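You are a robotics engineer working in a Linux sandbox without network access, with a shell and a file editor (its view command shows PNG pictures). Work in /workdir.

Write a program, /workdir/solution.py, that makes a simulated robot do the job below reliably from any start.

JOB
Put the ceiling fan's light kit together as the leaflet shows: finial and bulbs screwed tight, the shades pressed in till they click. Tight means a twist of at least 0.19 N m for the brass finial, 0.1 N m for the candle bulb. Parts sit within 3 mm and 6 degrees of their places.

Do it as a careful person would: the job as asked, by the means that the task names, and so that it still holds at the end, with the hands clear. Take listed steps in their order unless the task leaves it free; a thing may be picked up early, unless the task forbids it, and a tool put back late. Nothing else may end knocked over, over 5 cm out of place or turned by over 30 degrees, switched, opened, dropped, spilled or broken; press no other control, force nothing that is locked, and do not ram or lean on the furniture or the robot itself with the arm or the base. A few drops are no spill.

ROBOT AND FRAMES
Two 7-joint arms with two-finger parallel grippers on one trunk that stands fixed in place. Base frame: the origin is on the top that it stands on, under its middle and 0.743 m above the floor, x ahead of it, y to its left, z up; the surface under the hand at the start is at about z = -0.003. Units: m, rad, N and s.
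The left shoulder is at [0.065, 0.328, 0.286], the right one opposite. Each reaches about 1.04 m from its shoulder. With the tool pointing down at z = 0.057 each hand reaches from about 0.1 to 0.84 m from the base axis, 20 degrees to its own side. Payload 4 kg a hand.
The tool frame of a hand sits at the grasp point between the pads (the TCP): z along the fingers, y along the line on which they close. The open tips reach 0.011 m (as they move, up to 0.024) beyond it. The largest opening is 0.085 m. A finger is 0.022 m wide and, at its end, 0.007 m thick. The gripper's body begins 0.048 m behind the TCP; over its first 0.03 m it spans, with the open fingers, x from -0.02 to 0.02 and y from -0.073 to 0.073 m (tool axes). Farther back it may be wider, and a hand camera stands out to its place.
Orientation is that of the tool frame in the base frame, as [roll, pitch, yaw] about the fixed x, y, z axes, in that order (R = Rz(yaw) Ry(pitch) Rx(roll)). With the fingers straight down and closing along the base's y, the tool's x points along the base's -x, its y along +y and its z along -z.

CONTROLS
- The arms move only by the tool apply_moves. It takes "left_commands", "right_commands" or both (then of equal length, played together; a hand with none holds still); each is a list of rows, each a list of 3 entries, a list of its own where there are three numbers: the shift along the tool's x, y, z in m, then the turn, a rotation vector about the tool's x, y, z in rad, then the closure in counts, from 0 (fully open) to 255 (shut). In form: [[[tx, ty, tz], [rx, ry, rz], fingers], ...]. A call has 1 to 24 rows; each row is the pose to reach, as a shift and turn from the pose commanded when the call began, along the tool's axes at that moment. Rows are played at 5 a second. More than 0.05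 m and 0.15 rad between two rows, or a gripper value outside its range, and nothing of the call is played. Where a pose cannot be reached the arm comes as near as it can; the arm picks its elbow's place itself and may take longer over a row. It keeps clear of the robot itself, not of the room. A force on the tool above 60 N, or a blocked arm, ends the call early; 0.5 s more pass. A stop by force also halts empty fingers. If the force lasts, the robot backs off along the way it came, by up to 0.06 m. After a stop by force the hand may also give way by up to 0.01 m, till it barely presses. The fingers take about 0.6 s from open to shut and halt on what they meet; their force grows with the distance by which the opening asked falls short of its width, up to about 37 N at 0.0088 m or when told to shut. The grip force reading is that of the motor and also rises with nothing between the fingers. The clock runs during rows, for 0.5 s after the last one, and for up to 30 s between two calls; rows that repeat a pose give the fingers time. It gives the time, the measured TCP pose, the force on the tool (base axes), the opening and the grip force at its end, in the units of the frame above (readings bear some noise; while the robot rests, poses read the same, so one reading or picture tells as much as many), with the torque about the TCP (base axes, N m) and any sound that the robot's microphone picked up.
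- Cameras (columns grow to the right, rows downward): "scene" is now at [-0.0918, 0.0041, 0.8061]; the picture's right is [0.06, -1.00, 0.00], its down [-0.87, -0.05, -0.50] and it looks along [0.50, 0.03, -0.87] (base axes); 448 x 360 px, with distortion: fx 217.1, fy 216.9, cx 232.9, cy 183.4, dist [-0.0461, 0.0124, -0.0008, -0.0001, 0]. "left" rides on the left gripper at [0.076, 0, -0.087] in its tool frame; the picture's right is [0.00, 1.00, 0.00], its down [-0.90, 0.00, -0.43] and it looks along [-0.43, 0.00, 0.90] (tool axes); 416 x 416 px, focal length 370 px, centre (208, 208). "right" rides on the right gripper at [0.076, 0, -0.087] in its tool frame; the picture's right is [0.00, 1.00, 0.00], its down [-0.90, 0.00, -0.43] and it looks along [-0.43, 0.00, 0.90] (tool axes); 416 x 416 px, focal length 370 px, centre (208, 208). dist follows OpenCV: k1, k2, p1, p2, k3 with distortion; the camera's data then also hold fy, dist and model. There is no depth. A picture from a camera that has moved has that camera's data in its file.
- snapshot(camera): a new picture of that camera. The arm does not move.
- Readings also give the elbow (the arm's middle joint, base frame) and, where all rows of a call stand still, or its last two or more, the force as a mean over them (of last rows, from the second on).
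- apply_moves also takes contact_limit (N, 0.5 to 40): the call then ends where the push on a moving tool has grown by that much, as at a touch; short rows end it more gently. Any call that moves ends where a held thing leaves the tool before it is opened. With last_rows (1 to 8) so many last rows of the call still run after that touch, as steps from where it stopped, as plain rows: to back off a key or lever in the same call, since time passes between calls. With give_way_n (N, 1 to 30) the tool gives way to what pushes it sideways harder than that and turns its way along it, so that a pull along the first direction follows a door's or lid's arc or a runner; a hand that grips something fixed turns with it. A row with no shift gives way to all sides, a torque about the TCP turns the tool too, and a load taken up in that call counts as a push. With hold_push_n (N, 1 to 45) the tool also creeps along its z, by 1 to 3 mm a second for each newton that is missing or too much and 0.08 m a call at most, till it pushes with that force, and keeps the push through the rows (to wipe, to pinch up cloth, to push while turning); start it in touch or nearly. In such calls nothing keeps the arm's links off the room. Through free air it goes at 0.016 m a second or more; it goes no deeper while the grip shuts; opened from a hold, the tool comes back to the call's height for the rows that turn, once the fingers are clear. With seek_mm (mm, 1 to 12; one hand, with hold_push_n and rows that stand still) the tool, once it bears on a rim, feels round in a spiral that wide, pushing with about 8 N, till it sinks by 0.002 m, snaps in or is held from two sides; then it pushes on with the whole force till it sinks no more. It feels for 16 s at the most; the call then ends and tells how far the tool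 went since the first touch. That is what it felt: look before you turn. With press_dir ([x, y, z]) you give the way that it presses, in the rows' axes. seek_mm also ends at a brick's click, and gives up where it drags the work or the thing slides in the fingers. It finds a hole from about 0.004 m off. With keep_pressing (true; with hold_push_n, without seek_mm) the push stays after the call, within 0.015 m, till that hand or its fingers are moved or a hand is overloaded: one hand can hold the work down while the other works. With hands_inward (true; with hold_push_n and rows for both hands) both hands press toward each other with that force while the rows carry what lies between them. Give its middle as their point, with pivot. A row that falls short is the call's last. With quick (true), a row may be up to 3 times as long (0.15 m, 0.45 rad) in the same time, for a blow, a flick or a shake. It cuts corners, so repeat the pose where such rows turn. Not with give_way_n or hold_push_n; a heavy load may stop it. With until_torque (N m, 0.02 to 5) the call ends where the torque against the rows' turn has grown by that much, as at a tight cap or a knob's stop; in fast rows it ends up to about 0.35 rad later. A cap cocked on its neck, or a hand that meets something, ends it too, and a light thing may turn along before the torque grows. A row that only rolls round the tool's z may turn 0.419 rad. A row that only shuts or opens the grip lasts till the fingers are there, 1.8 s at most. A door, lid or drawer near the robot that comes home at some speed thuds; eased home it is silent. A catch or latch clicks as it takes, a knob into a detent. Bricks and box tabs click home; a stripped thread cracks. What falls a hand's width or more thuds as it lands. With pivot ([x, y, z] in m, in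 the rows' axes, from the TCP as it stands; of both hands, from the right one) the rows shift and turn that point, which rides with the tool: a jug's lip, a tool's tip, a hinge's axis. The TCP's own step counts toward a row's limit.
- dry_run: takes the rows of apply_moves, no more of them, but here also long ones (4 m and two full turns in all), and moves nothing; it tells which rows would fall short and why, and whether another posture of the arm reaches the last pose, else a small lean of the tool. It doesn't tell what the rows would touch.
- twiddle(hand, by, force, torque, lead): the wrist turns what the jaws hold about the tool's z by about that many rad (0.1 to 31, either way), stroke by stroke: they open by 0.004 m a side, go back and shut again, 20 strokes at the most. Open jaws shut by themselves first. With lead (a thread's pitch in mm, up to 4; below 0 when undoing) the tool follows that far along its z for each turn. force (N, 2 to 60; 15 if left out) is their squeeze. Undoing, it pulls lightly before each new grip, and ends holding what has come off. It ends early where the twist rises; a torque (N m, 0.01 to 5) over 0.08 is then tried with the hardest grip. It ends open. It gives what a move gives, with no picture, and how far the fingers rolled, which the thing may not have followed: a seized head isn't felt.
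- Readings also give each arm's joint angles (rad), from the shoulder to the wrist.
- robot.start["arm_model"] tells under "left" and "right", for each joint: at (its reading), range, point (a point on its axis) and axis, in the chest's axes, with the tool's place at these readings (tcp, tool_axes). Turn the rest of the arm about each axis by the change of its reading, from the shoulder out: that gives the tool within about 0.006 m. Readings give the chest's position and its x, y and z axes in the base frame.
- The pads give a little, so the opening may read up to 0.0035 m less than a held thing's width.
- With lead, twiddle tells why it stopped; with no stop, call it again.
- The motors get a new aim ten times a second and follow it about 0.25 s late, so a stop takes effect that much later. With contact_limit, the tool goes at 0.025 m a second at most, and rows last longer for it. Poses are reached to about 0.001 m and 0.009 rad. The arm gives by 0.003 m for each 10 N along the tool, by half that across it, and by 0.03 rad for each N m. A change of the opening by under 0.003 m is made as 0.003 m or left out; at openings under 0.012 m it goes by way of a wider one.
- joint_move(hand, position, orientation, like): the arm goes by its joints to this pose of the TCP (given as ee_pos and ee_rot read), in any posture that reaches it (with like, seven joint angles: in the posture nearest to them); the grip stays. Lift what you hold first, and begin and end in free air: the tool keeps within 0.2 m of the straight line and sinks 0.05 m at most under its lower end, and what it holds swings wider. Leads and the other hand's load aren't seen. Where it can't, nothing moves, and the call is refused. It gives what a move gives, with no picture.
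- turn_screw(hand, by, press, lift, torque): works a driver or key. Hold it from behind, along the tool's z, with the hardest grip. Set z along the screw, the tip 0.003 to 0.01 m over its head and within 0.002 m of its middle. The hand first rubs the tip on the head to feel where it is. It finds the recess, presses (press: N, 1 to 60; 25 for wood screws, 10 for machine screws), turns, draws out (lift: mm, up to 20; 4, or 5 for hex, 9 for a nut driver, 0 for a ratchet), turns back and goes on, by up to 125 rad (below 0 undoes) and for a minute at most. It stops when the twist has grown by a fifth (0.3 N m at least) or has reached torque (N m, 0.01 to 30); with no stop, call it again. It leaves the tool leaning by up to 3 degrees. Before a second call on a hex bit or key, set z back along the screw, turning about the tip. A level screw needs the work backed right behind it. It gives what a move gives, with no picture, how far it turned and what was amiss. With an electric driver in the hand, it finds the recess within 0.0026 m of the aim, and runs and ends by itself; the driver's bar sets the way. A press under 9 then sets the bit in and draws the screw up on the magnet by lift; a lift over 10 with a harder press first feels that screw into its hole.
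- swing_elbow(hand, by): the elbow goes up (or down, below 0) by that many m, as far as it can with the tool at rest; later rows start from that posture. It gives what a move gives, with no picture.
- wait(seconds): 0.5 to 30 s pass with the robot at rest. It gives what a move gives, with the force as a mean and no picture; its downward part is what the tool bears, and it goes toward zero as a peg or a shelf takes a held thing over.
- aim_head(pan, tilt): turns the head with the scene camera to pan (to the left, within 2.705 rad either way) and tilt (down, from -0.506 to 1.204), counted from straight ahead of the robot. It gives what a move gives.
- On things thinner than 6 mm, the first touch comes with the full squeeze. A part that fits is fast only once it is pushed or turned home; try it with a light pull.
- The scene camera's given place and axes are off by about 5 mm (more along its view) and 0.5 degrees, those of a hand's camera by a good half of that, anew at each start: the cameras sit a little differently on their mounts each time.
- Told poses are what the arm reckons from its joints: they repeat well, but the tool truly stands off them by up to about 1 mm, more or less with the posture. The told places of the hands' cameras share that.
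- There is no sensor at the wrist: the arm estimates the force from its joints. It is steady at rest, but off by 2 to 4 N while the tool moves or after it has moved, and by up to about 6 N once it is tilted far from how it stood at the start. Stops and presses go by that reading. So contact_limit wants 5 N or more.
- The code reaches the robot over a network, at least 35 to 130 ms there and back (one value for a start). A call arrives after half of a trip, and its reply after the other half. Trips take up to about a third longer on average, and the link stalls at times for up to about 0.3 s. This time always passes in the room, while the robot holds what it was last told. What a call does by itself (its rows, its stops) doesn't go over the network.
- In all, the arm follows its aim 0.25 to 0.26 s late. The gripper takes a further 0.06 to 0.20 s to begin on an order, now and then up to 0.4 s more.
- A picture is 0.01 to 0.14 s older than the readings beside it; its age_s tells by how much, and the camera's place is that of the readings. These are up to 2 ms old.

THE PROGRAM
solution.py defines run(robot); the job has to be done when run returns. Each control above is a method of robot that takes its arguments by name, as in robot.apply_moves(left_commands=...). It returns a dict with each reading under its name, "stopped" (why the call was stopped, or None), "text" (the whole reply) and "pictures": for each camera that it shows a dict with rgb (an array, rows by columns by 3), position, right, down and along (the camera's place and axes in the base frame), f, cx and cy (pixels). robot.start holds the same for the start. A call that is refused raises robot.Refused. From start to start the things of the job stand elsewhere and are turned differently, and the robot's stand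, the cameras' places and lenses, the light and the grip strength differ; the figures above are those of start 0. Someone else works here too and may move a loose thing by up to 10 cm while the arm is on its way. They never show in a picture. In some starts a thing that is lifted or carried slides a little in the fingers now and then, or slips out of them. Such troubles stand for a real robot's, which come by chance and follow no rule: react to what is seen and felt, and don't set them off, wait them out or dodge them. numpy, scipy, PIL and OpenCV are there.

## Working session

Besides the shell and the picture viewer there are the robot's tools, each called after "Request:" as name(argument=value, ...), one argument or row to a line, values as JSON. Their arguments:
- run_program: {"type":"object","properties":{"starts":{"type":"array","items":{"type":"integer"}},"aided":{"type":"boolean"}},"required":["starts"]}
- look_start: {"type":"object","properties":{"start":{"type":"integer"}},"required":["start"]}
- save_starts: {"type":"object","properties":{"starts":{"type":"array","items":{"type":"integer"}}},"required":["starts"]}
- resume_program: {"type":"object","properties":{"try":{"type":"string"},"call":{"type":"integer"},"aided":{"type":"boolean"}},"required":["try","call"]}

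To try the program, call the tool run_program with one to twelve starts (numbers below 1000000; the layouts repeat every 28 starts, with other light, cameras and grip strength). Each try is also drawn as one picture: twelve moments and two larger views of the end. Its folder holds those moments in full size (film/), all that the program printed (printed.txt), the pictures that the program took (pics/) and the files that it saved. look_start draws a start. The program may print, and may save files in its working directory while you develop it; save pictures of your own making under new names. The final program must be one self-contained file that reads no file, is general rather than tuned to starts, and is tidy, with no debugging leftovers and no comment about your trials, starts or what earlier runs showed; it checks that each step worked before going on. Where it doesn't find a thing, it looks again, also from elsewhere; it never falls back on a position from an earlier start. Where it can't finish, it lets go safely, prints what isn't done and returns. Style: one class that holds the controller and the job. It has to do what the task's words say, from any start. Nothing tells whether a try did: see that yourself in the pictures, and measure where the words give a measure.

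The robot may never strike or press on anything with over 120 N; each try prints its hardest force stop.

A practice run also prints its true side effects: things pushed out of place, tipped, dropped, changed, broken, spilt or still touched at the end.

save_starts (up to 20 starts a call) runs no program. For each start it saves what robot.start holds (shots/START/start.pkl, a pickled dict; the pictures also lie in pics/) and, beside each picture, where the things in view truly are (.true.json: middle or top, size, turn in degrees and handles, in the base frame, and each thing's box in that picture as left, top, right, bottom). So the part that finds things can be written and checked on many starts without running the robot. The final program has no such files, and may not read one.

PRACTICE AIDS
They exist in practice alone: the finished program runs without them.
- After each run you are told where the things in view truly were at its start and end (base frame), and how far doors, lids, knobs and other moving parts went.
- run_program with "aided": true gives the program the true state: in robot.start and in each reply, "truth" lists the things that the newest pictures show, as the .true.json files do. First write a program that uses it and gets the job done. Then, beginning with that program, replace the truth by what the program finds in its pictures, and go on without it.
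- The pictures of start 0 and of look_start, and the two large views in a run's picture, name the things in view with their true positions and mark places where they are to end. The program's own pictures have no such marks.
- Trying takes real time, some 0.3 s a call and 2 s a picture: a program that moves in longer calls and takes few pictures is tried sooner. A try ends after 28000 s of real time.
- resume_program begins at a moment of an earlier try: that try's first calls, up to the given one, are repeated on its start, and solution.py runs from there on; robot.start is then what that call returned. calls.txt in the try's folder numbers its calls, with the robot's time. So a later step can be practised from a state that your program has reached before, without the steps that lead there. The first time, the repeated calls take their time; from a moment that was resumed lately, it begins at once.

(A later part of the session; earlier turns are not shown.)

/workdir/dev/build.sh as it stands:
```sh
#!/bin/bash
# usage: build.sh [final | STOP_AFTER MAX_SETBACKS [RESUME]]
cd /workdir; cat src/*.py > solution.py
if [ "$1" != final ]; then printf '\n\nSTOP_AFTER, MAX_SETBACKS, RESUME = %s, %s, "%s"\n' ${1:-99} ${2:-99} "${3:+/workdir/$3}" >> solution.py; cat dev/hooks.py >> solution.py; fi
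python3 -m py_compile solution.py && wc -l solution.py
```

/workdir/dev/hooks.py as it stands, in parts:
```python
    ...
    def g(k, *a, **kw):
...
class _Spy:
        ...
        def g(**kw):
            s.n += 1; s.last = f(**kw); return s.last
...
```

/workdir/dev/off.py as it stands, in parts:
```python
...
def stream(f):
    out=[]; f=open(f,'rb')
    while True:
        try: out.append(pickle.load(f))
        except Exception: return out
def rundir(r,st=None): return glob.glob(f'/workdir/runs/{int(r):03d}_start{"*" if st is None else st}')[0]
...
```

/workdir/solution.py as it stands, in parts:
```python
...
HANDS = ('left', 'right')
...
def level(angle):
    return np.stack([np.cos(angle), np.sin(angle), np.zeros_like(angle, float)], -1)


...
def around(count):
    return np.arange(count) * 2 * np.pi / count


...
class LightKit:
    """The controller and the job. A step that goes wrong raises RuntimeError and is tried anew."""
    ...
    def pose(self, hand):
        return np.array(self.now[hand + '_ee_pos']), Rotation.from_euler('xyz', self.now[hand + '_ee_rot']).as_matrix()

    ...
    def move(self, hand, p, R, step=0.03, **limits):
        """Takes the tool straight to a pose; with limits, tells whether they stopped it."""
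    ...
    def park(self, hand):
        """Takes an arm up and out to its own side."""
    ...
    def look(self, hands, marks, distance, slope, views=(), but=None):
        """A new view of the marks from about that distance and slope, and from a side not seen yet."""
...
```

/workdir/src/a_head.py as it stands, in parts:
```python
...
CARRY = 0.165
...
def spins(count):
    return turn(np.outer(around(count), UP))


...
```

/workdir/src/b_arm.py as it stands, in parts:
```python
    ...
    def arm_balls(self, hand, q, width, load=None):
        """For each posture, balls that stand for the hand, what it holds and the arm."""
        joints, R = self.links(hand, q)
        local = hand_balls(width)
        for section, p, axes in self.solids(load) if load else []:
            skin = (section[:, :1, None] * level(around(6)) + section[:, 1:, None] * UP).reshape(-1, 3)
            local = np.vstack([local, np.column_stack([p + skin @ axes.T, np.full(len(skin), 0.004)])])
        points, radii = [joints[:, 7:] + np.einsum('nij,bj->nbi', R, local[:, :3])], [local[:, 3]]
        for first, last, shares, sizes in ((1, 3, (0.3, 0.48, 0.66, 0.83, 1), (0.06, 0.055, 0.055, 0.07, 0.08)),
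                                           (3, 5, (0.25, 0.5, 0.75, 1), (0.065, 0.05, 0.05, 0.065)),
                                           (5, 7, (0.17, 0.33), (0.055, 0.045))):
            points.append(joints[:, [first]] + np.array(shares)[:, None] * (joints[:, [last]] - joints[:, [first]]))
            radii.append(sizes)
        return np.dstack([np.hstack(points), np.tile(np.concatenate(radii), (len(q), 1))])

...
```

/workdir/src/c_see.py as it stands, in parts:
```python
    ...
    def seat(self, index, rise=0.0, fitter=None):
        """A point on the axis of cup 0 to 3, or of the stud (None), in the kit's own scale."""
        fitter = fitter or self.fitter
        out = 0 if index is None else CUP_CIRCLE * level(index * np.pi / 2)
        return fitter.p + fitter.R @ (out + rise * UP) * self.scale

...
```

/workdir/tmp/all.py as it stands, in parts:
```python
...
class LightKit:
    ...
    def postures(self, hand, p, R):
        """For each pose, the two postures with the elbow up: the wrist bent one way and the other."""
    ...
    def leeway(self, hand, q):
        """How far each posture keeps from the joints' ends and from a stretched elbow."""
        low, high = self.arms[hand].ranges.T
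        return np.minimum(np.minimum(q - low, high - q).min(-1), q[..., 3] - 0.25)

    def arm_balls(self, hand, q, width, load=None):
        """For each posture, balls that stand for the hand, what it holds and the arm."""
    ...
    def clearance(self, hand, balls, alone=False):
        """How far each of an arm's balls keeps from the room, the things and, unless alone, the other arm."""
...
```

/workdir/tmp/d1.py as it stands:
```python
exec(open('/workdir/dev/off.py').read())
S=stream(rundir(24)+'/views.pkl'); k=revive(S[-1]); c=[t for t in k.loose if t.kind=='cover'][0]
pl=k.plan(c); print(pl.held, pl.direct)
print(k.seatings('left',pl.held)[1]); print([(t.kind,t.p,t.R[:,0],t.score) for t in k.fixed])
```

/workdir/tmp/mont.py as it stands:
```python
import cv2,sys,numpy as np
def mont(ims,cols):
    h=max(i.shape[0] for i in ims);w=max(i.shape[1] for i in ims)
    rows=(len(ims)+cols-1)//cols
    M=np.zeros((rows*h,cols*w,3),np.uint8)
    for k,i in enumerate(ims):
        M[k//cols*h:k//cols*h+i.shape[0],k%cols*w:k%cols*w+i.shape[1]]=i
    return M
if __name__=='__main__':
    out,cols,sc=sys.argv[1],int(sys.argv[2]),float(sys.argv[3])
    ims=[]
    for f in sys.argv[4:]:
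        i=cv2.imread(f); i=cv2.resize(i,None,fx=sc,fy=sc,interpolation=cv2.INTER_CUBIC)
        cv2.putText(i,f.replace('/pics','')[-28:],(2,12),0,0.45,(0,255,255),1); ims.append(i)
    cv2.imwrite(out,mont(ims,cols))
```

View /workdir/tmp/v.png

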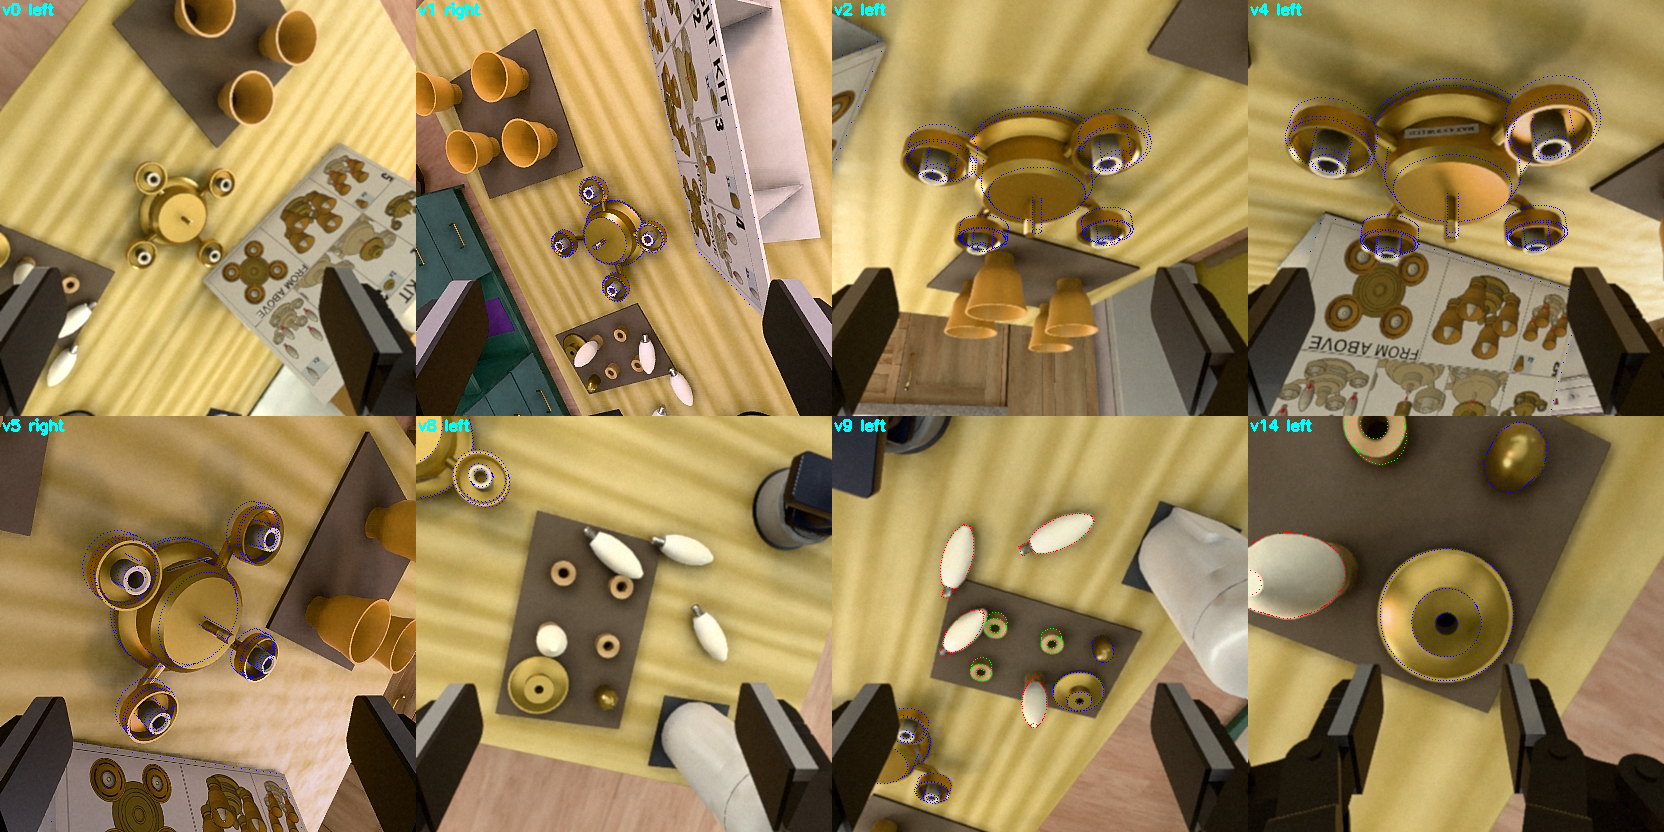

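```bash
cd /workdir && cat >> tmp/d1.py <<'EOF'
held=pl.held; R=spins(24)@held.R.T
for h in (CARRY,0.1,0.0477):
    p=k.seat(None,h)-R@held.p; q=k.postures('left',p,R)[0]; print(p[0],q[0],k.leeway('left',q)[:5]); g=k.clearance('left',k.arm_balls('left',q,0.04),True); print(g[0])
print(k.mounted)
EOF
python3 tmp/d1.py | tail -22
```

```text
namespace(kind='cover', p=array([-0.0045,  0.    ,  0.0322]), R=array([[-0.8924, -0.3696,  0.2588],
       [-0.3827,  0.9239,  0.    ],
       [-0.2391, -0.099 , -0.9659]]), score=0.0) False
[-inf -inf -inf -inf -inf -inf -inf -inf -inf -inf -inf -inf -inf -inf -inf -inf -inf -inf -inf -inf -inf -inf -inf -inf]
[('mast', array([0., 0., 0.]), array([1., 0., 0.]), 0.0), ('column', array([0.0601, 0.3299, 0.    ]), array([1., 0., 0.]), 0.0), ('column', array([ 0.0601, -0.3301,  0.    ]), array([1., 0., 0.]), 0.0), ('leaflet', array([ 0.567 , -0.1496,  0.0013]), array([ 0.9511, -0.3089,  0.    ]), 0.5469015423648382)]
[0.4702 0.0506 0.193 ] [ 0.4745  0.6562  0.      1.3312 -0.2047  1.331   2.3408] [0.711  0.7941 0.8876 0.9607 0.8834]
[ 0.025   0.025   0.025   0.025   0.025   0.025   0.025   0.025   0.025   0.025   0.025   0.025   0.025   0.025   0.025   0.025   0.025   0.025   0.025   0.025   0.025
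  0.025   0.025   0.025   0.025   0.025   0.025   0.025   0.025   0.025   0.025   0.025   0.025   0.025   0.025   0.025   0.025   0.025   0.025   0.025   0.025  -0.0037
  0.025   0.025   0.025   0.025   0.025   0.025   0.025   0.025   0.025   0.025 ]
[0.4702 0.0506 0.1291] [ 0.4745  0.7299  0.      1.417  -0.2157  1.1749  2.3758] [0.6785 0.8808 0.9583 0.8765 0.7986]
[ 0.025   0.025   0.025   0.025   0.025   0.025   0.025   0.025   0.025   0.025   0.025   0.025   0.025   0.025   0.025   0.025   0.025   0.025   0.025   0.025   0.025
  0.025   0.025   0.025   0.025   0.025   0.025   0.025   0.025   0.025   0.025   0.025   0.025   0.025   0.025   0.025   0.025   0.025   0.025   0.025   0.025  -0.0081
  0.025   0.025   0.025   0.025   0.025   0.025   0.025   0.025   0.025   0.025 ]
[0.4702 0.0506 0.0777] [ 0.4745  0.8031  0.      1.4627 -0.2285  1.0589  2.4049] [0.6494 0.8423 0.913  0.8309 0.7526]
[ 0.0076  0.0153  0.0187  0.0196  0.0214  0.0097  0.0168  0.0169  0.0172  0.0193  0.0117  0.018   0.0175  0.0173  0.0195  0.0076  0.0153  0.0173  0.0182  0.0202  0.0097
  0.0153  0.0154  0.0157  0.018   0.0117  0.0166  0.016   0.0158  0.0182  0.0191  0.025   0.025   0.0177  0.025   0.025   0.025   0.025   0.025   0.025   0.025  -0.0117
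  0.025   0.025   0.025   0.025   0.025   0.025   0.025   0.025   0.025   0.025 ]
{}
```

```bash
cd /workdir && sed -i 's/(1, 3, (0.3, 0.48, 0.66, 0.83, 1), (0.06, 0.055, 0.055, 0.07, 0.08))/(1, 3, (0.42, 0.6, 0.8, 1), (0.06, 0.055, 0.07, 0.08))/' src/b_arm.py && dev/build.sh 3 1
```

```text
1341 solution.py
```

Request:
run_program(
  starts=[3],
  aided=true,
)

```text
start 3: the program ran to its end; ended at 531 s after 207 calls; force stops 0; side effects: none; picture: runs/025_start3/film.png
truly, at the start (base frame, m): fan light fitter middle [0.467, 0.048, 0.039], turned -155.0 degrees; brass centre cover middle [0.282, 0.291, 0.015], turned 180.0 degrees; brass finial middle [0.199, 0.291, 0.021], turned 180.0 degrees; candle bulb middle [0.281, 0.226, 0.047], turned 180.0 degrees; candle bulb middle [0.143, 0.091, 0.014], turned 99.0 degrees; candle bulb middle [0.079, 0.186, 0.014], turned -51.0 degrees; candle bulb middle [0.229, 0.117, 0.019], turned 60.0 degrees; amber tulip shade middle [0.894, 0.22, 0.045], turned -124.0 degrees; amber tulip shade middle [0.753, 0.205, 0.045], turned 103.0 degrees; amber tulip shade middle [0.814, 0.054, 0.045], turned 166.0 degrees; amber tulip shade middle [0.69, 0.069, 0.045], turned -141.0 degrees; fan light leaflet middle [0.542, -0.239, 0.131], turned 162.0 degrees; bulb board middle [0.246, 0.212, 0.009], turned 180.0 degrees; shade board middle [0.766, 0.133, 0.001], turned 166.0 degrees
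truly, at the end (base frame, m): fan light fitter middle [0.467, 0.048, 0.039], turned -156.0 degrees; brass centre cover middle [0.467, 0.049, 0.056], turned 149.0 degrees; brass finial middle [0.467, 0.048, 0.084], turned 103.0 degrees; candle bulb middle [0.5, 0.135, 0.089], turned 174.0 degrees; candle bulb middle [0.143, 0.091, 0.014], turned 99.0 degrees; candle bulb middle [0.079, 0.186, 0.014], turned -51.0 degrees; candle bulb middle [0.229, 0.117, 0.019], turned 60.0 degrees; amber tulip shade middle [0.894, 0.22, 0.045], turned -124.0 degrees; amber tulip shade middle [0.753, 0.205, 0.045], turned 103.0 degrees; amber tulip shade middle [0.814, 0.054, 0.045], turned 166.0 degrees; amber tulip shade middle [0.69, 0.069, 0.045], turned -141.0 degrees; shade board middle [0.766, 0.133, 0.001], turned 166.0 degrees; bulb board middle [0.246, 0.212, 0.009], turned 180.0 degrees; fan light leaflet middle [0.53, -0.288, 0.131], turned 165.0 degrees
truly, parts that move: keep carton short first flap turns from 0 (shut) to 190 (open) degrees: 166.2 at the start, 166.2 to 166.2 on the way, 166.2 at the end; keep carton long rear flap turns from 0 (shut) to 190 (open) degrees: 186.4 at the start, 186.4 to 186.4 on the way, 186.4 at the end; keep carton long front flap turns from 0 (shut) to 190 (open) degrees: 165.7 at the start, 165.7 to 165.7 on the way, 165.7 at the end
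stopped early
t 531.2 cpu 45 calls 207 pics 44 undone ['bulb', 'bulb', 'bulb', 'shade', 'shade', 'shade', 'shade']
```

```bash
cd /workdir && cat > tmp/tr.py <<'EOF'
# tr.py RUN START name : truth changes over the views
exec(open('/workdir/dev/off.py').read())
last=None
for r in stream(rundir(sys.argv[1],sys.argv[2])+'/views.pkl'):
    x=[(t['centre'],t['yaw'],t.get('tilt')) for t in r['truth'] or [] if t['name'].endswith(sys.argv[3])]
    if x: print('v%d t=%.0f'%(r['n'],r['state'][1]['t']),x if x!=last else '',end='\n' if x!=last else '; '); last=x
EOF
python3 tmp/tr.py 25 3 leaflet; echo; awk '$1>140' runs/025_start3/trace.txt | grep -v 'refit <[hf][oi][lt]' | cut -c1-170 | head -150
```

```text
v3 t=43 [([0.542, -0.239, 0.131], 162.0, 0)]
v4 t=65 ; v5 t=68 ; v6 t=72 ; v7 t=82 ; v8 t=85 ; v9 t=88 ; v13 t=121 [([0.539, -0.253, 0.131], 160.0, 0)]
v17 t=150 ; v18 t=160 ; v19 t=169 ; v20 t=175 ; v21 t=179 ; v25 t=216 ; v26 t=230 ; v27 t=234 ; v28 t=238 ; v29 t=241 ; v30 t=253 ; v31 t=273 ; v32 t=396 [([0.536, -0.259, 0.131], 161.0, 0)]
v36 t=429 ; v37 t=437 ; v38 t=445 ; v39 t=449 ; v40 t=452 ; v41 t=462 [([0.53, -0.287, 0.131], 164.0, 0)]
v42 t=471 ; v43 t=531 [([0.53, -0.288, 0.131], 165.0, 0)]

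 140.3    35  #50 joint r [0.2813, 0.2892, 0.0951]  dq 0.03 q[ 1.21  1.   -0.03  0.92  0.01  1.19  1.26]  
 140.3    35  snap right v16 [0.222 0.334 0.183] [ 0.33 -0.23 -0.91]
 140.3    35  refit <cover [0.2818 0.2911 0.0154] [ 0.   -0.03  1.  ] 0.82 err[ 0.2 -0.1 -0.4]> [v14 v15 v16] True
 141.5    35  #52 apply r [0.2816, 0.2895, 0.0636]  F[-1.8, 0.8, -2.0] M0.01 w0.0425 rows2  
 141.5    35     off [-0.3 -0.  -0.9]
 143.3    35  #53 apply r [0.2821, 0.2903, 0.0348]  F[-0.5, 0.8, -2.0] M-0.04 w0.0425 rows6  
 144.7    35  #54 apply r [0.2822, 0.2902, 0.035]  F[-0.6, 0.5, -1.7] M-0.04 w0.032 rows2  
 146.3    35  #55 apply r [0.282, 0.2905, 0.0954]  F[-0.7, 1.0, -1.4] M-0.12 w0.032 rows5  
 146.3    35 fetch cover -> right
 146.3    35 >set_in right
 147.5    35  #56 joint r [0.281, 0.2914, 0.1445]  dq 0.05 q[ 1.2   0.96 -0.05  0.84  0.03  1.31  1.25]  
 149.5    35  #57 joint r [0.4658, 0.0485, 0.1907]  dq 0.02 q[ 0.74  0.67 -0.02  1.27  0.02  1.19  1.21]  
 149.5    35  snap right v17 [0.436 0.119 0.277] [ 0.17 -0.4  -0.9 ]
 150.9    35  #59 apply r [0.4674, 0.0489, 0.1272]  F[-1.4, 1.1, -1.3] M0.04 w0.032 rows3  
 160.0    35  #60 joint l [0.4398, 0.2228, 0.1401]  dq 0.03 q[-0.45  1.12  0.03  1.8  -1.04  1.64 -2.34]  
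 160.0    35  snap left v18 [0.381 0.311 0.188] [ 0.3  -0.91 -0.3 ]
 169.4    36  #62 joint l [0.5676, 0.1544, 0.2082]  dq 0.01 q[-0.06  0.88  0.    1.15 -0.73  1.6   0.45]  
 169.4    36  snap left v19 [0.668 0.193 0.253] [-0.69 -0.5  -0.52]
 169.4    36  refit <cover [0.4676 0.0503 0.1077] [0.01 0.01 1.  ] 0.56 err[-0.6 -1.3 -0.7]> [v18 v19] True
 169.4    36  measure_load right [v18 v19] -> <cover [0.4675 0.0497 0.1074] [0.01 0.02 1.  ] 0.56 err[-0.5 -0.7 -0.4]>
 170.8    36  #64 apply r [0.4665, 0.048, 0.12]  F[-0.7, 0.5, -1.6] M-0.11 w0.032 rows1  
 171.6    36  #65 apply r [0.4668, 0.0488, 0.1154]  F[-1.8, 1.3, 0.1] M-0.03 w0.032 rows1  
 175.0    36  #66 apply r [0.4665, 0.0483, 0.0764]  F[-1.5, -1.9, 4.3] M0.0 w0.032 rows14  
 175.0    36     off [ 0.2 -0.1  2. ]
 175.0    36  has_dropped <cover [0.4672 0.0494 0.056 ] [-0.  0.  1.] 0.00 err[-0.2 -0.4 51. ]> None -> True
 175.0    36  snap left v20 [0.668 0.193 0.254] [-0.69 -0.5  -0.52]
 175.0    37  gauge <cover [0.4662 0.0498 0.0554] [ 0.01 -0.01  1.  ] 0.49 err[-0.2 -0.8  0.6]> None [v20] -> True
 175.0    37  has_dropped <cover [0.4662 0.0498 0.0554] [ 0.01 -0.01  1.  ] 0.49 err[-0.2 -0.8  0.6]> None -> True
 175.0    37  >let_go right 0.0422
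 177.1    37   #68 apply r [0.4665, 0.0483, 0.0764]  F[-0.8, -0.6, 0.5] M-0.04 w0.0428 rows2  
 178.7    37   #69 apply r [0.4653, 0.0468, 0.1345]  F[-0.6, -0.1, -2.7] M-0.05 w0.0428 rows4  
 178.7    37      off [-0.3 -0.1 -1.9]
 178.7    37  snap left v21 [0.668 0.193 0.253] [-0.69 -0.5  -0.52]
 178.7    37  gauge <cover [0.466  0.0498 0.0553] [ 0. -0.  1.] 0.54 err[ 1.  -0.8  0.7]> None [v21] -> True
 178.7    37  has_dropped <cover [0.466  0.0498 0.0553] [ 0. -0.  1.] 0.54 err[ 1.  -0.8  0.7]> None -> True
 178.7    37 STEP at call 70 scale 0.983 table -0.0015
 178.7    37 STEP at call 70 scale 0.983 table -0.0015
 178.7    37 >fetch finial
 178.7    37  plan <finial [0.199  0.2914 0.0213] [-0.    0.01  1.  ] 0.71 err[-0.  -0.4 -0.3]> -> plan(17.7 right direct=True z=[-0.09  0.32 -0.94] lean=20)
 182.3    37  #71 joint l [0.3255, 0.4918, 0.4519]  dq 0.08 q[-0.48 -0.1   0.07  1.5   0.01  1.6   0.44]  
 186.1    37  #72 joint r [0.3007, 0.2186, 0.15]  dq 0.05 q[ 0.7   0.98 -0.05  1.25 -0.93  1.33  2.22]  
 187.3    37  #73 joint r [0.2541, 0.2507, 0.0794]  dq 0.05 q[ 0.79  1.08 -0.05  1.3  -1.01  1.19  2.31]  
 188.7    37  #74 apply r [0.2547, 0.2512, 0.0801]  F[-0.9, -1.7, 1.8] M-0.03 w0.0853 rows2  
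 188.7    37  snap right v22 [0.277 0.235 0.192] [-0.4   0.3  -0.87]
 190.0    37  #76 joint r [0.2548, 0.2516, 0.1305]  dq 0.06 q[ 0.79  1.   -0.06  1.3  -0.99  1.23  2.23]  
 196.7    37  #77 joint r [0.1977, 0.3076, 0.1116]  dq 0.01 q[ 1.36  1.06 -0.01  0.73  0.02  1.42  0.2 ]  
 196.7    37  snap right v23 [0.198 0.39  0.192] [ 0.   -0.49 -0.87]
 196.7    37  refit <finial [0.199  0.2912 0.0195] [ 0.01 -0.02  1.  ] 0.73 err[-0.  -0.2  1.5]> [v22 v23] True
 196.7    37  found no holder
 196.7    37  refit <finial [0.199  0.2912 0.0194] [ 0.01 -0.02  1.  ] 0.73 err[-0.  -0.2  1.6]> [v22 v23] True
 196.7    38  plan <finial [0.199  0.2912 0.0194] [ 0.01 -0.02  1.  ] 0.73 err[-0.  -0.2  1.6]> -> plan(17.4 right direct=True z=[-0.01  0.02 -1.  ] lean=0)
 198.6    38  #79 apply r [0.1977, 0.3075, 0.1113]  F[-2.1, 0.7, -0.8] M-0.04 w0.0347 rows2  
 206.8    38  #80 joint r [0.1985, 0.2906, 0.0892]  dq 0.02 q[ 1.35  0.96  0.02  1.04 -0.04  1.13 -2.37]  
 206.8    38  snap right v24 [0.238 0.222 0.174] [-0.23  0.39 -0.89]
 206.8    38  refit <finial [0.1989 0.2917 0.0204] [-0.   -0.01  1.  ] 0.73 err[ 0.1 -0.7  0.6]> [v22 v23 v24] True
 207.8    38  #82 apply r [0.1991, 0.2919, 0.0611]  F[-1.2, 0.0, 0.6] M-0.1 w0.0347 rows1  
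 207.8    38     off [0.3 0.5 0.8]
 209.8    38  #83 apply r [0.1987, 0.2911, 0.0295]  F[-2.9, 0.7, -1.0] M-0.09 w0.0347 rows7  
 209.8    38     off [-0.2 -0.5 -0.8]
 211.2    38  #84 apply r [0.1987, 0.2906, 0.0298]  F[-2.4, 0.6, -0.7] M-0.12 w0.0255 rows2  
 212.8    38  #85 apply r [0.1987, 0.2907, 0.0897]  F[-1.8, 1.5, -2.0] M-0.07 w0.0255 rows5  
 212.8    38 fetch finial -> right
 212.8    38 >set_in right
 213.9    38  #86 joint r [0.1984, 0.2908, 0.1401]  dq 0.01 q[ 1.35  0.92  0.01  0.95 -0.    1.27 -2.4 ]  
 216.2    38  #87 joint r [0.4646, 0.0495, 0.187]  dq 0.05 q[ 0.78  0.68  0.05  1.28 -0.03  1.19 -2.3 ]  
 216.2    38  snap right v25 [ 0.463 -0.026  0.274] [ 0.    0.43 -0.9 ]
 217.7    38  #89 apply r [0.4655, 0.0489, 0.1214]  F[-0.3, -0.1, -0.8] M0.01 w0.0255 rows3  
 217.7    38     off [-0.6  0.4 -1.6]
 223.0    38  #90 joint l [0.644, 0.6611, 0.3225]  dq 0.06 q[-0.36  0.4   0.09  1.71  0.82  0.22  0.09]  
 227.6    38  #91 joint l [0.56, 0.2115, 0.1089]  dq 0.03 q[-0.35  0.9  -0.03  1.9   1.75 -1.1  -0.34]  
 229.5    38  #92 joint l [0.4656, 0.1301, 0.1166]  dq 0.02 q[-0.28  1.14 -0.02  1.88  1.85 -1.48 -0.12]  
 229.5    38  snap left v26 [0.466 0.209 0.202] [ 0.   -0.85 -0.53]
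 233.6    39  #94 joint l [0.4685, 0.1304, 0.1109]  dq 0.04 q[-0.27  1.2  -0.04  1.78  1.91 -1.54  0.81]  
 233.6    39  snap left v27 [0.411 0.22  0.159] [ 0.29 -0.91 -0.3 ]
 233.6    39  refit <finial [0.467  0.05   0.1126] [ 0.14 -0.18  0.97] 0.64 err[-2.  -1.   0.4]> [v26 v27] True
 233.6    39  measure_load right [v26 v27] -> <finial [0.4671 0.0485 0.1124] [ 0.11 -0.1   0.99] 0.64 err[-2.1  0.5  0.6]>
 235.2    39  #96 apply r [0.4663, 0.0503, 0.1146]  F[-2.9, -1.0, 1.0] M0.14 w0.0255 rows2  
 236.0    39  #97 apply r [0.4648, 0.0501, 0.1111]  F[-3.3, -1.6, 0.0] M0.04 w0.0255 rows1  
 236.0    39     off [-0.7 -0.1  0.5]
 237.8    39  #98 apply r [0.4649, 0.0503, 0.1031]  F[-3.8, -2.5, 0.6] M0.02 w0.0255 rows4 stopped in row 4 (right hand): the force on the tool changed by as much as was 
 237.8    39     off [-0.6  0.1  3.2]
 237.8    39  has_dropped <finial [0.4672 0.0491 0.094 ] [ 0.01 -0.    1.  ] 0.00 err[-2.2 -0.1 19. ]> None -> True
 237.8    39  snap left v28 [0.411 0.22  0.159] [ 0.29 -0.91 -0.3 ]
 237.8    40  gauge <finial [0.4679 0.0483 0.0941] [0.01 0.   1.  ] 0.54 err[-1.9  1.7 -0.1]> None [v28] -> True
 237.8    40  has_dropped <finial [0.4679 0.0483 0.0941] [0.01 0.   1.  ] 0.54 err[-1.9  1.7 -0.1]> None -> True
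 237.8    40  >let_go right 0.0344
 239.3    40   #100 apply r [0.4648, 0.0503, 0.1031]  F[-3.1, -1.7, -0.2] M-0.04 w0.034 rows2  
 240.7    40   #101 apply r [0.4594, 0.0563, 0.1625]  F[0.8, -1.8, -0.5] M-0.07 w0.034 rows4  
 240.7    40      off [0.8 0.1 0. ]
 240.7    40  snap left v29 [0.411 0.22  0.159] [ 0.29 -0.91 -0.3 ]
 240.7    40  gauge <finial [0.4685 0.0483 0.0937] [0. 0. 1.] 0.77 err[-1.5 -0.3 -0.7]> None [v29] -> True
 240.7    40  has_dropped <finial [0.4685 0.0483 0.0937] [0. 0. 1.] 0.77 err[-1.5 -0.3 -0.7]> None -> True
 240.7    40 STEP at call 102 scale 0.983 table -0.0015
 240.7    40 >screw finial None
 240.7    40  >hold_fitter None [0.4681 0.0485 0.1051] 0.0384
 245.5    40   #103 joint r [0.3256, -0.492, 0.4519]  dq 0.03 q[-0.52 -0.1   0.03  1.5   0.    1.6  -2.  ]  
 246.9    40   #104 apply l [0.4684, 0.1303, 0.1109]  F[-2.0, 1.6, 0.7] M0.05 w0.0643 rows2  
 249.3    40   #105 joint l [0.5174, 0.0946, 0.2524]  dq 0.04 q[-0.16  0.98 -0.07  1.53  1.93 -1.7   1.34]  
 253.3    40   #106 joint l [0.519, 0.1812, 0.0943]  dq 0.02 q[-0.12  0.9  -0.02  1.52  2.43 -1.24  2.45]  
 253.3    40   snap left v30 [0.56  0.29  0.102] [-0.33 -0.88 -0.34]
 254.5    40   #108 apply l [0.5058, 0.1606, 0.0721]  F[-0.6, 0.5, 2.0] M0.12 w0.0643 rows2  
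 254.5    40      off [-0.6 -0.6 -0.8]
 256.3    40   #109 apply l [0.4992, 0.1413, 0.0523]  F[-1.2, 2.1, 0.6] M0.32 w0.0643 rows6  
 257.9    40   #110 apply l [0.4997, 0.1418, 0.0527]  F[1.5, 1.6, 0.0] M0.36 w0.0513 rows2  
 259.1    40   #111 apply r [0.326, -0.4919, 0.4517]  F[0.1, -1.0, -1.6] M-0.05 w0.0388 rows2  
 272.8    40   #112 joint r [0.4676, 0.0493, 0.1647]  dq 0.06 q[ 0.72  0.7  -0.06  1.3   0.04  1.13  2.47]  
 272.8    40  hold_fitter None [0.4681 0.0485 0.1051] 0.0384 -> right
 272.8    40  snap right v31 [0.391 0.042 0.251] [ 0.43  0.05 -0.9 ]
 274.1    40  #114 apply r [0.4656, 0.0499, 0.1348]  F[-1.2, 2.7, -1.0] M0.09 w0.0388 rows2  
 274.1    40     off [-0.7  0.5  0.1]
 275.9    40  #115 apply r [0.4663, 0.0488, 0.1047]  F[-0.4, -0.6, -0.1] M0.0 w0.0388 rows6  
 281.9    40  #116 apply r [0.4659, 0.0497, 0.105]  F[-4.8, -3.3, -1.5] M0.07 w0.0248 rows20  
 283.5    40  #117 apply r [0.4658, 0.0497, 0.105]  F[-1.6, -1.3, -2.1] M0.05 w0.0384 rows2  
 288.2    40  #118 apply r [0.4671, 0.0496, 0.1039]  F[-0.7, 2.1, 0.3] M-0.07 w0.0384 rows13  
 294.6    40  #119 apply r [0.4659, 0.0495, 0.1025]  F[-1.5, 2.3, 0.4] M-0.09 w0.0252 rows20  
 296.6    40  #120 apply r [0.4662, 0.0493, 0.1027]  F[-1.2, 0.7, -1.2] M-0.02 w0.0384 rows2  
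 301.4    40  #121 apply r [0.4663, 0.0493, 0.1029]  F[-0.5, 0.4, -0.5] M-0.16 w0.0384 rows13  
 307.5    40  #122 apply r [0.4656, 0.0496, 0.1015]  F[-1.2, -0.4, -0.2] M0.01 w0.0252 rows20  
 308.9    40  #123 apply r [0.4656, 0.0496, 0.1015]  F[-0.1, -0.6, -0.6] M-0.02 w0.0384 rows2  
 313.7    40  #124 apply r [0.4672, 0.0491, 0.1016]  F[-1.3, -0.5, -0.3] M-0.01 w0.0388 rows13  
 319.5    40  #125 apply r [0.4652, 0.0495, 0.1004]  F[-1.4, -0.4, 0.2] M-0.01 w0.0252 rows20  
 320.7    40  #126 apply r [0.4653, 0.0496, 0.1004]  F[-1.7, 0.4, 0.0] M-0.05 w0.0388 rows2  
 325.3    40  #127 apply r [0.4668, 0.0493, 0.1016]  F[-1.7, -0.7, 0.2] M-0.04 w0.0388 rows13  
 330.6    40  #128 apply r [0.4661, 0.0493, 0.0985]  F[-3.7, -2.2, -1.0] M-0.04 w0.0252 rows20  
 332.0    40  #129 apply r [0.4661, 0.0493, 0.0986]  F[-2.4, -0.9, -1.9] M-0.01 w0.0388 rows2  
 336.6    40  #130 apply r [0.467, 0.0493, 0.0988]  F[0.7, 0.6, 0.4] M-0.15 w0.0388 rows13  
 343.9    40  #131 apply r [0.4655, 0.0493, 0.0984]  F[-1.3, -1.6, 1.7] M-0.03 w0.0252 rows20  
 345.1    40  #132 apply r [0.4655, 0.0494, 0.0984]  F[-0.8, 0.1, 1.2] M-0.07 w0.0388 rows2  
 349.7    40  #133 apply r [0.4665, 0.0494, 0.0982]  F[0.0, 0.1, -1.0] M-0.11 w0.0388 rows13  
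 355.4    40  #134 apply r [0.4657, 0.0498, 0.0968]  F[-0.2, -1.0, -2.1] M0.0 w0.0252 rows20  
 356.6    40  #135 apply r [0.4658, 0.0497, 0.0968]  F[0.0, -0.6, -1.6] M-0.05 w0.0388 rows2  
 361.4    40  #136 apply r [0.4667, 0.0489, 0.0975]  F[-0.4, 1.6, 0.4] M-0.11 w0.0388 rows13  
 368.0    40  #137 apply r [0.4656, 0.0493, 0.0964]  F[-2.6, -1.7, 2.7] M-0.15 w0.0255 rows24  
 369.6    40  #138 apply r [0.4666, 0.0492, 0.0962]  F[-1.9, -2.1, -0.7] M-0.71 w0.0255 rows15 stopped in row 6 (right hand): the torque grew by the amount asked; the com
 371.1    40  #139 apply r [0.4656, 0.0501, 0.0959]  F[0.3, 0.4, 0.4] M-0.09 w0.0381 rows2  
 374.7    40  #140 apply r [0.4668, 0.0488, 0.096]  F[0.4, 0.7, -2.0] M0.0 w0.0381 rows9  
 376.6    40  #141 apply r [0.4663, 0.0489, 0.096]  F[-0.9, -2.7, -1.5] M-0.82 w0.0252 rows24 stopped in row 5 (right hand): the torque grew by the amount asked; the comm
 376.6    40  >let_go right 0.0384
 377.8    40   #142 apply r [0.4647, 0.0497, 0.096]  F[-0.6, -0.1, -1.3] M0.01 w0.0388 rows2  
 379.4    40   #143 apply r [0.4649, 0.0496, 0.1559]  F[-0.4, 0.6, -1.0] M-0.04 w0.0388 rows5  
 379.4    40  >let_go left 0.0635
 380.6    40   #144 apply l [0.5008, 0.1422, 0.0525]  F[1.1, 1.0, 1.4] M-0.12 w0.0639 rows2  
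 382.2    40   #145 apply l [0.5163, 0.1825, 0.0957]  F[0.0, 1.2, 0.5] M-0.01 w0.0639 rows5  
 382.2    40      off [0.6 0.8 0.5]
 386.4    40  #146 joint r [0.3262, -0.4916, 0.4514]  dq 0.05 q[-0.6  -0.1  -0.04  1.5  -0.01  1.6   1.82]  
 391.0    41  #147 joint l [0.6979, 0.0521, 0.26]  dq 0.04 q[0.43 0.52 0.02 1.73 1.85 0.   2.34]  
 395.3    41  #148 joint l [0.391, 0.0239, 0.1767]  dq 0.02 q[1.14 0.44 0.02 1.95 0.8  0.84 1.14]  
 396.5    41  #149 apply l [0.3911, 0.024, 0.1766]  F[0.7, 1.3, 2.3] M-0.11 w0.0853 rows2  
 396.5    41  snap left v32 [ 0.284 -0.01   0.208] [ 0.81  0.26 -0.52]
 396.5    41  gauge <finial [0.4672 0.0491 0.084 ] [-0.  0.  1.] 0.51 err[-1.2  0.9 -0. ]> None [v32] -> True
```

```bash
cd /workdir && awk '($1>=85&&$1<=121)||($1>=451&&$1<=463)' runs/025_start3/trace.txt | grep -E '#|snap' | cut -c1-150; cat runs/025_start3/calls.txt | sed -n 28,34p | cut -c1-400; ls runs/025_start3/ runs/025_start3/film; grep found runs/025_start3/trace.txt | head -3
```

```text
  85.2    24  #28 joint r [0.4893, 0.0732, 0.187]  dq 0.01 q[0.76 0.82 0.   1.   0.01 1.4  0.18]  
  85.2    24  snap right v8 [0.539 0.14  0.267] [-0.29 -0.4  -0.87]
  88.5    24  #30 joint r [0.5554, -0.0532, 0.1558]  dq 0.03 q[ 0.09  0.93 -0.03  1.25 -0.8   1.38  0.44]  
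  88.5    24  snap right v9 [ 0.655 -0.092  0.2  ] [-0.69  0.5  -0.52]
  92.1    24  #32 joint r [0.3261, -0.4918, 0.4518]  dq 0.10 q[-0.45 -0.1   0.08  1.5   0.01  1.6   0.42]  
  95.5    25   #33 joint l [0.2806, 0.2257, 0.3482]  dq 0.01 q[-0.06 -0.18 -0.01  1.96 -0.38  1.43  1.12]  
  95.5    25   snap left v10 [0.326 0.198 0.452] [-0.27  0.   -0.96]
 100.8    25   #35 joint l [0.055, 0.1537, 0.3252]  dq 0.04 q[ 1.67 -0.3  -0.03  2.04  0.06  1.43  1.12]  
 100.8    25   snap left v11 [-0.024  0.128  0.406] [ 0.47  0.16 -0.87]
 114.0    32   #37 joint l [0.3262, 0.492, 0.4514]  dq 0.07 q[-0.48 -0.1   0.06  1.5   0.01  1.6   1.11]  
 118.4    32   #38 joint l [0.7132, 0.2725, 0.3399]  dq 0.01 q[ 0.03  0.43  0.    1.39 -0.2   0.73 -0.08]  
 118.4    32   snap left v12 [0.727 0.3   0.452] [ 0.15 -0.21 -0.97]
 452.2    44   #175 apply l [0.4915, 0.1593, 0.1652]  F[0.0, 0.1, 0.7] M-0.12 w0.0408 rows4  
 452.2    44  snap right v40 [ 0.434 -0.055  0.16 ] [ 0.29  0.91 -0.29]
 455.8    45   #177 joint l [0.3262, 0.4914, 0.4514]  dq 0.02 q[-0.53 -0.1   0.02  1.5   0.    1.6  -1.83]  
 457.2    45   #178 apply r [0.4949, 0.0414, 0.1414]  F[1.5, -0.1, -1.2] M0.12 w0.0643 rows2  
 461.6    45   #179 joint r [0.4442, -0.0837, 0.0937]  dq 0.00 q[ 0.08  0.75  0.    1.92 -1.05  0.94 -0.59]  
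 461.6    45   snap right v41 [ 0.467 -0.197  0.101] [-0.19  0.92 -0.34]
 462.6    45   #181 apply r [0.4388, -0.0627, 0.0732]  F[0.0, 0.0, -0.2] M0.0 w0.0643 rows1  
28 85.2 s joint_move
29 85.3 s snapshot
30 88.5 s joint_move
31 88.6 s snapshot
32 92.1 s joint_move
33 95.5 s joint_move
34 95.6 s snapshot
runs/025_start3/:
calls.txt
film
film.png
pics
printed.txt
solution.py
state102.pkl
state150.pkl
state176.pkl
state207.pkl
state42.pkl
state70.pkl
trace.txt
views.pkl

runs/025_start3/film:
00_0s.png
01_23s.png
02_69s.png
03_88s.png
04_121s.png
05_145s.png
06_189s.png
07_235s.png
08_307s.png
09_368s.png
10_471s.png
11_531s.png
  26.5    11  found no fitter
  46.3    21  found <fitter [0.4673 0.0448 0.049 ] [0.34 0.94 0.  ] 0.48 err[ -0.3   3.2 -10. ]>
  46.3    23  found no leaflet
```

View /workdir/runs/025_start3/film.png

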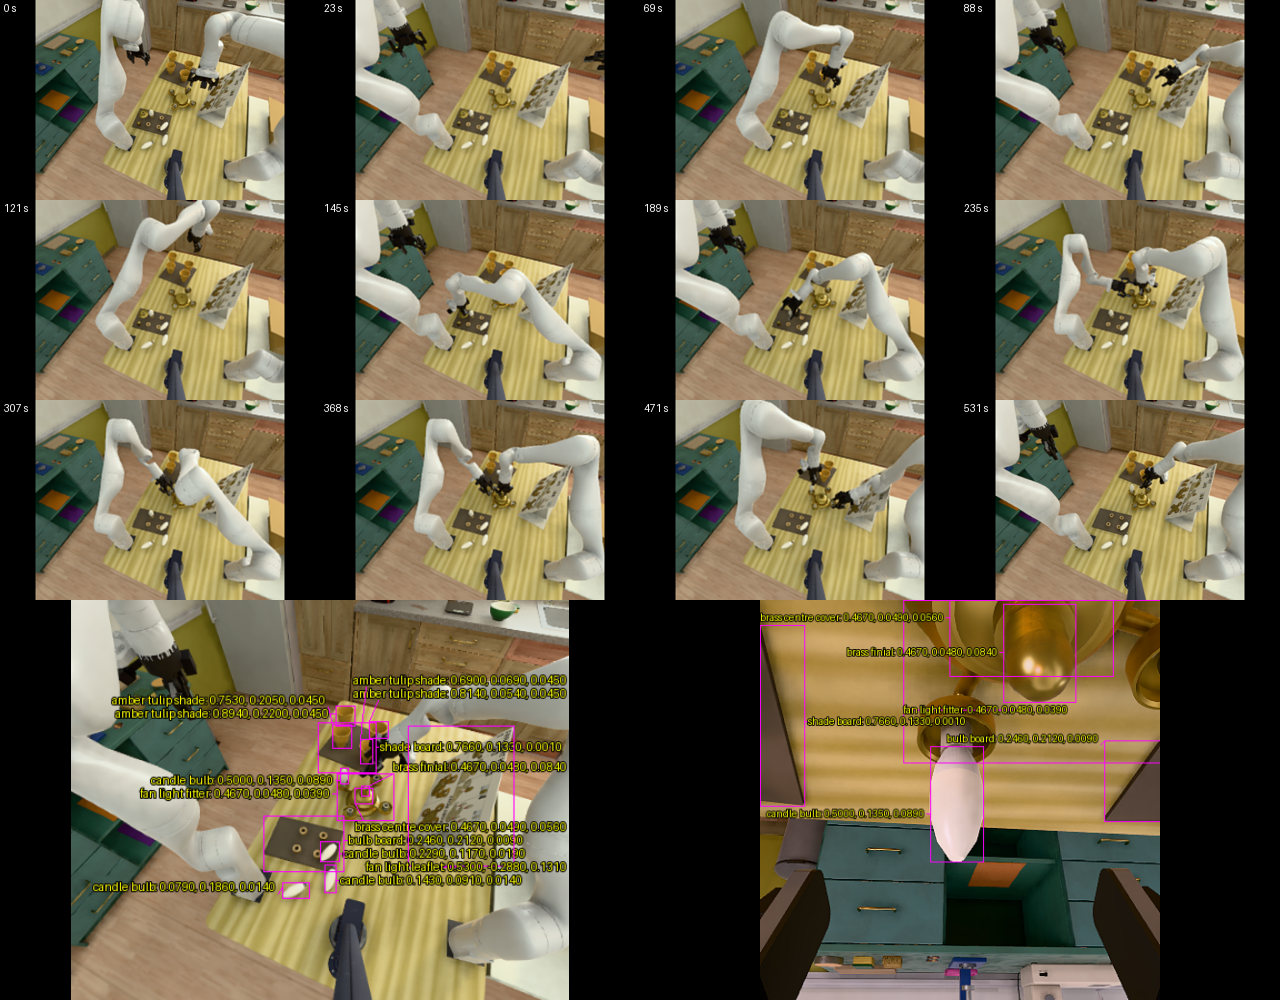

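```bash
cd /workdir && dev/build.sh 3 1 && cat >> solution.py <<'EOF'
def _ready(self):
    for hand in HANDS:
        p, R = self.pose(hand)
        self.move(hand, np.r_[p[:2], max(p[2], 0.36)], R)
    for hand in sorted(HANDS, key=lambda h: -abs(self.pose(h)[0][1])):
        self.park(hand)
    pickle.dump(self.robot.snapshot(camera='scene'), open('scene.pkl','wb'))
    for hand in HANDS:
        views=[]
        for d,spot,s in ((0.8,(0.5,0,0),1.25),(0.75,(0.5,-0.15,0.1),1.05)):
            views.append(self.look([hand], spot + 0.1 * level(around(8)), d, s))
        self.park(hand)
    raise SystemExit
LightKit.get_ready=_ready
EOF
```

```text
1341 solution.py
```

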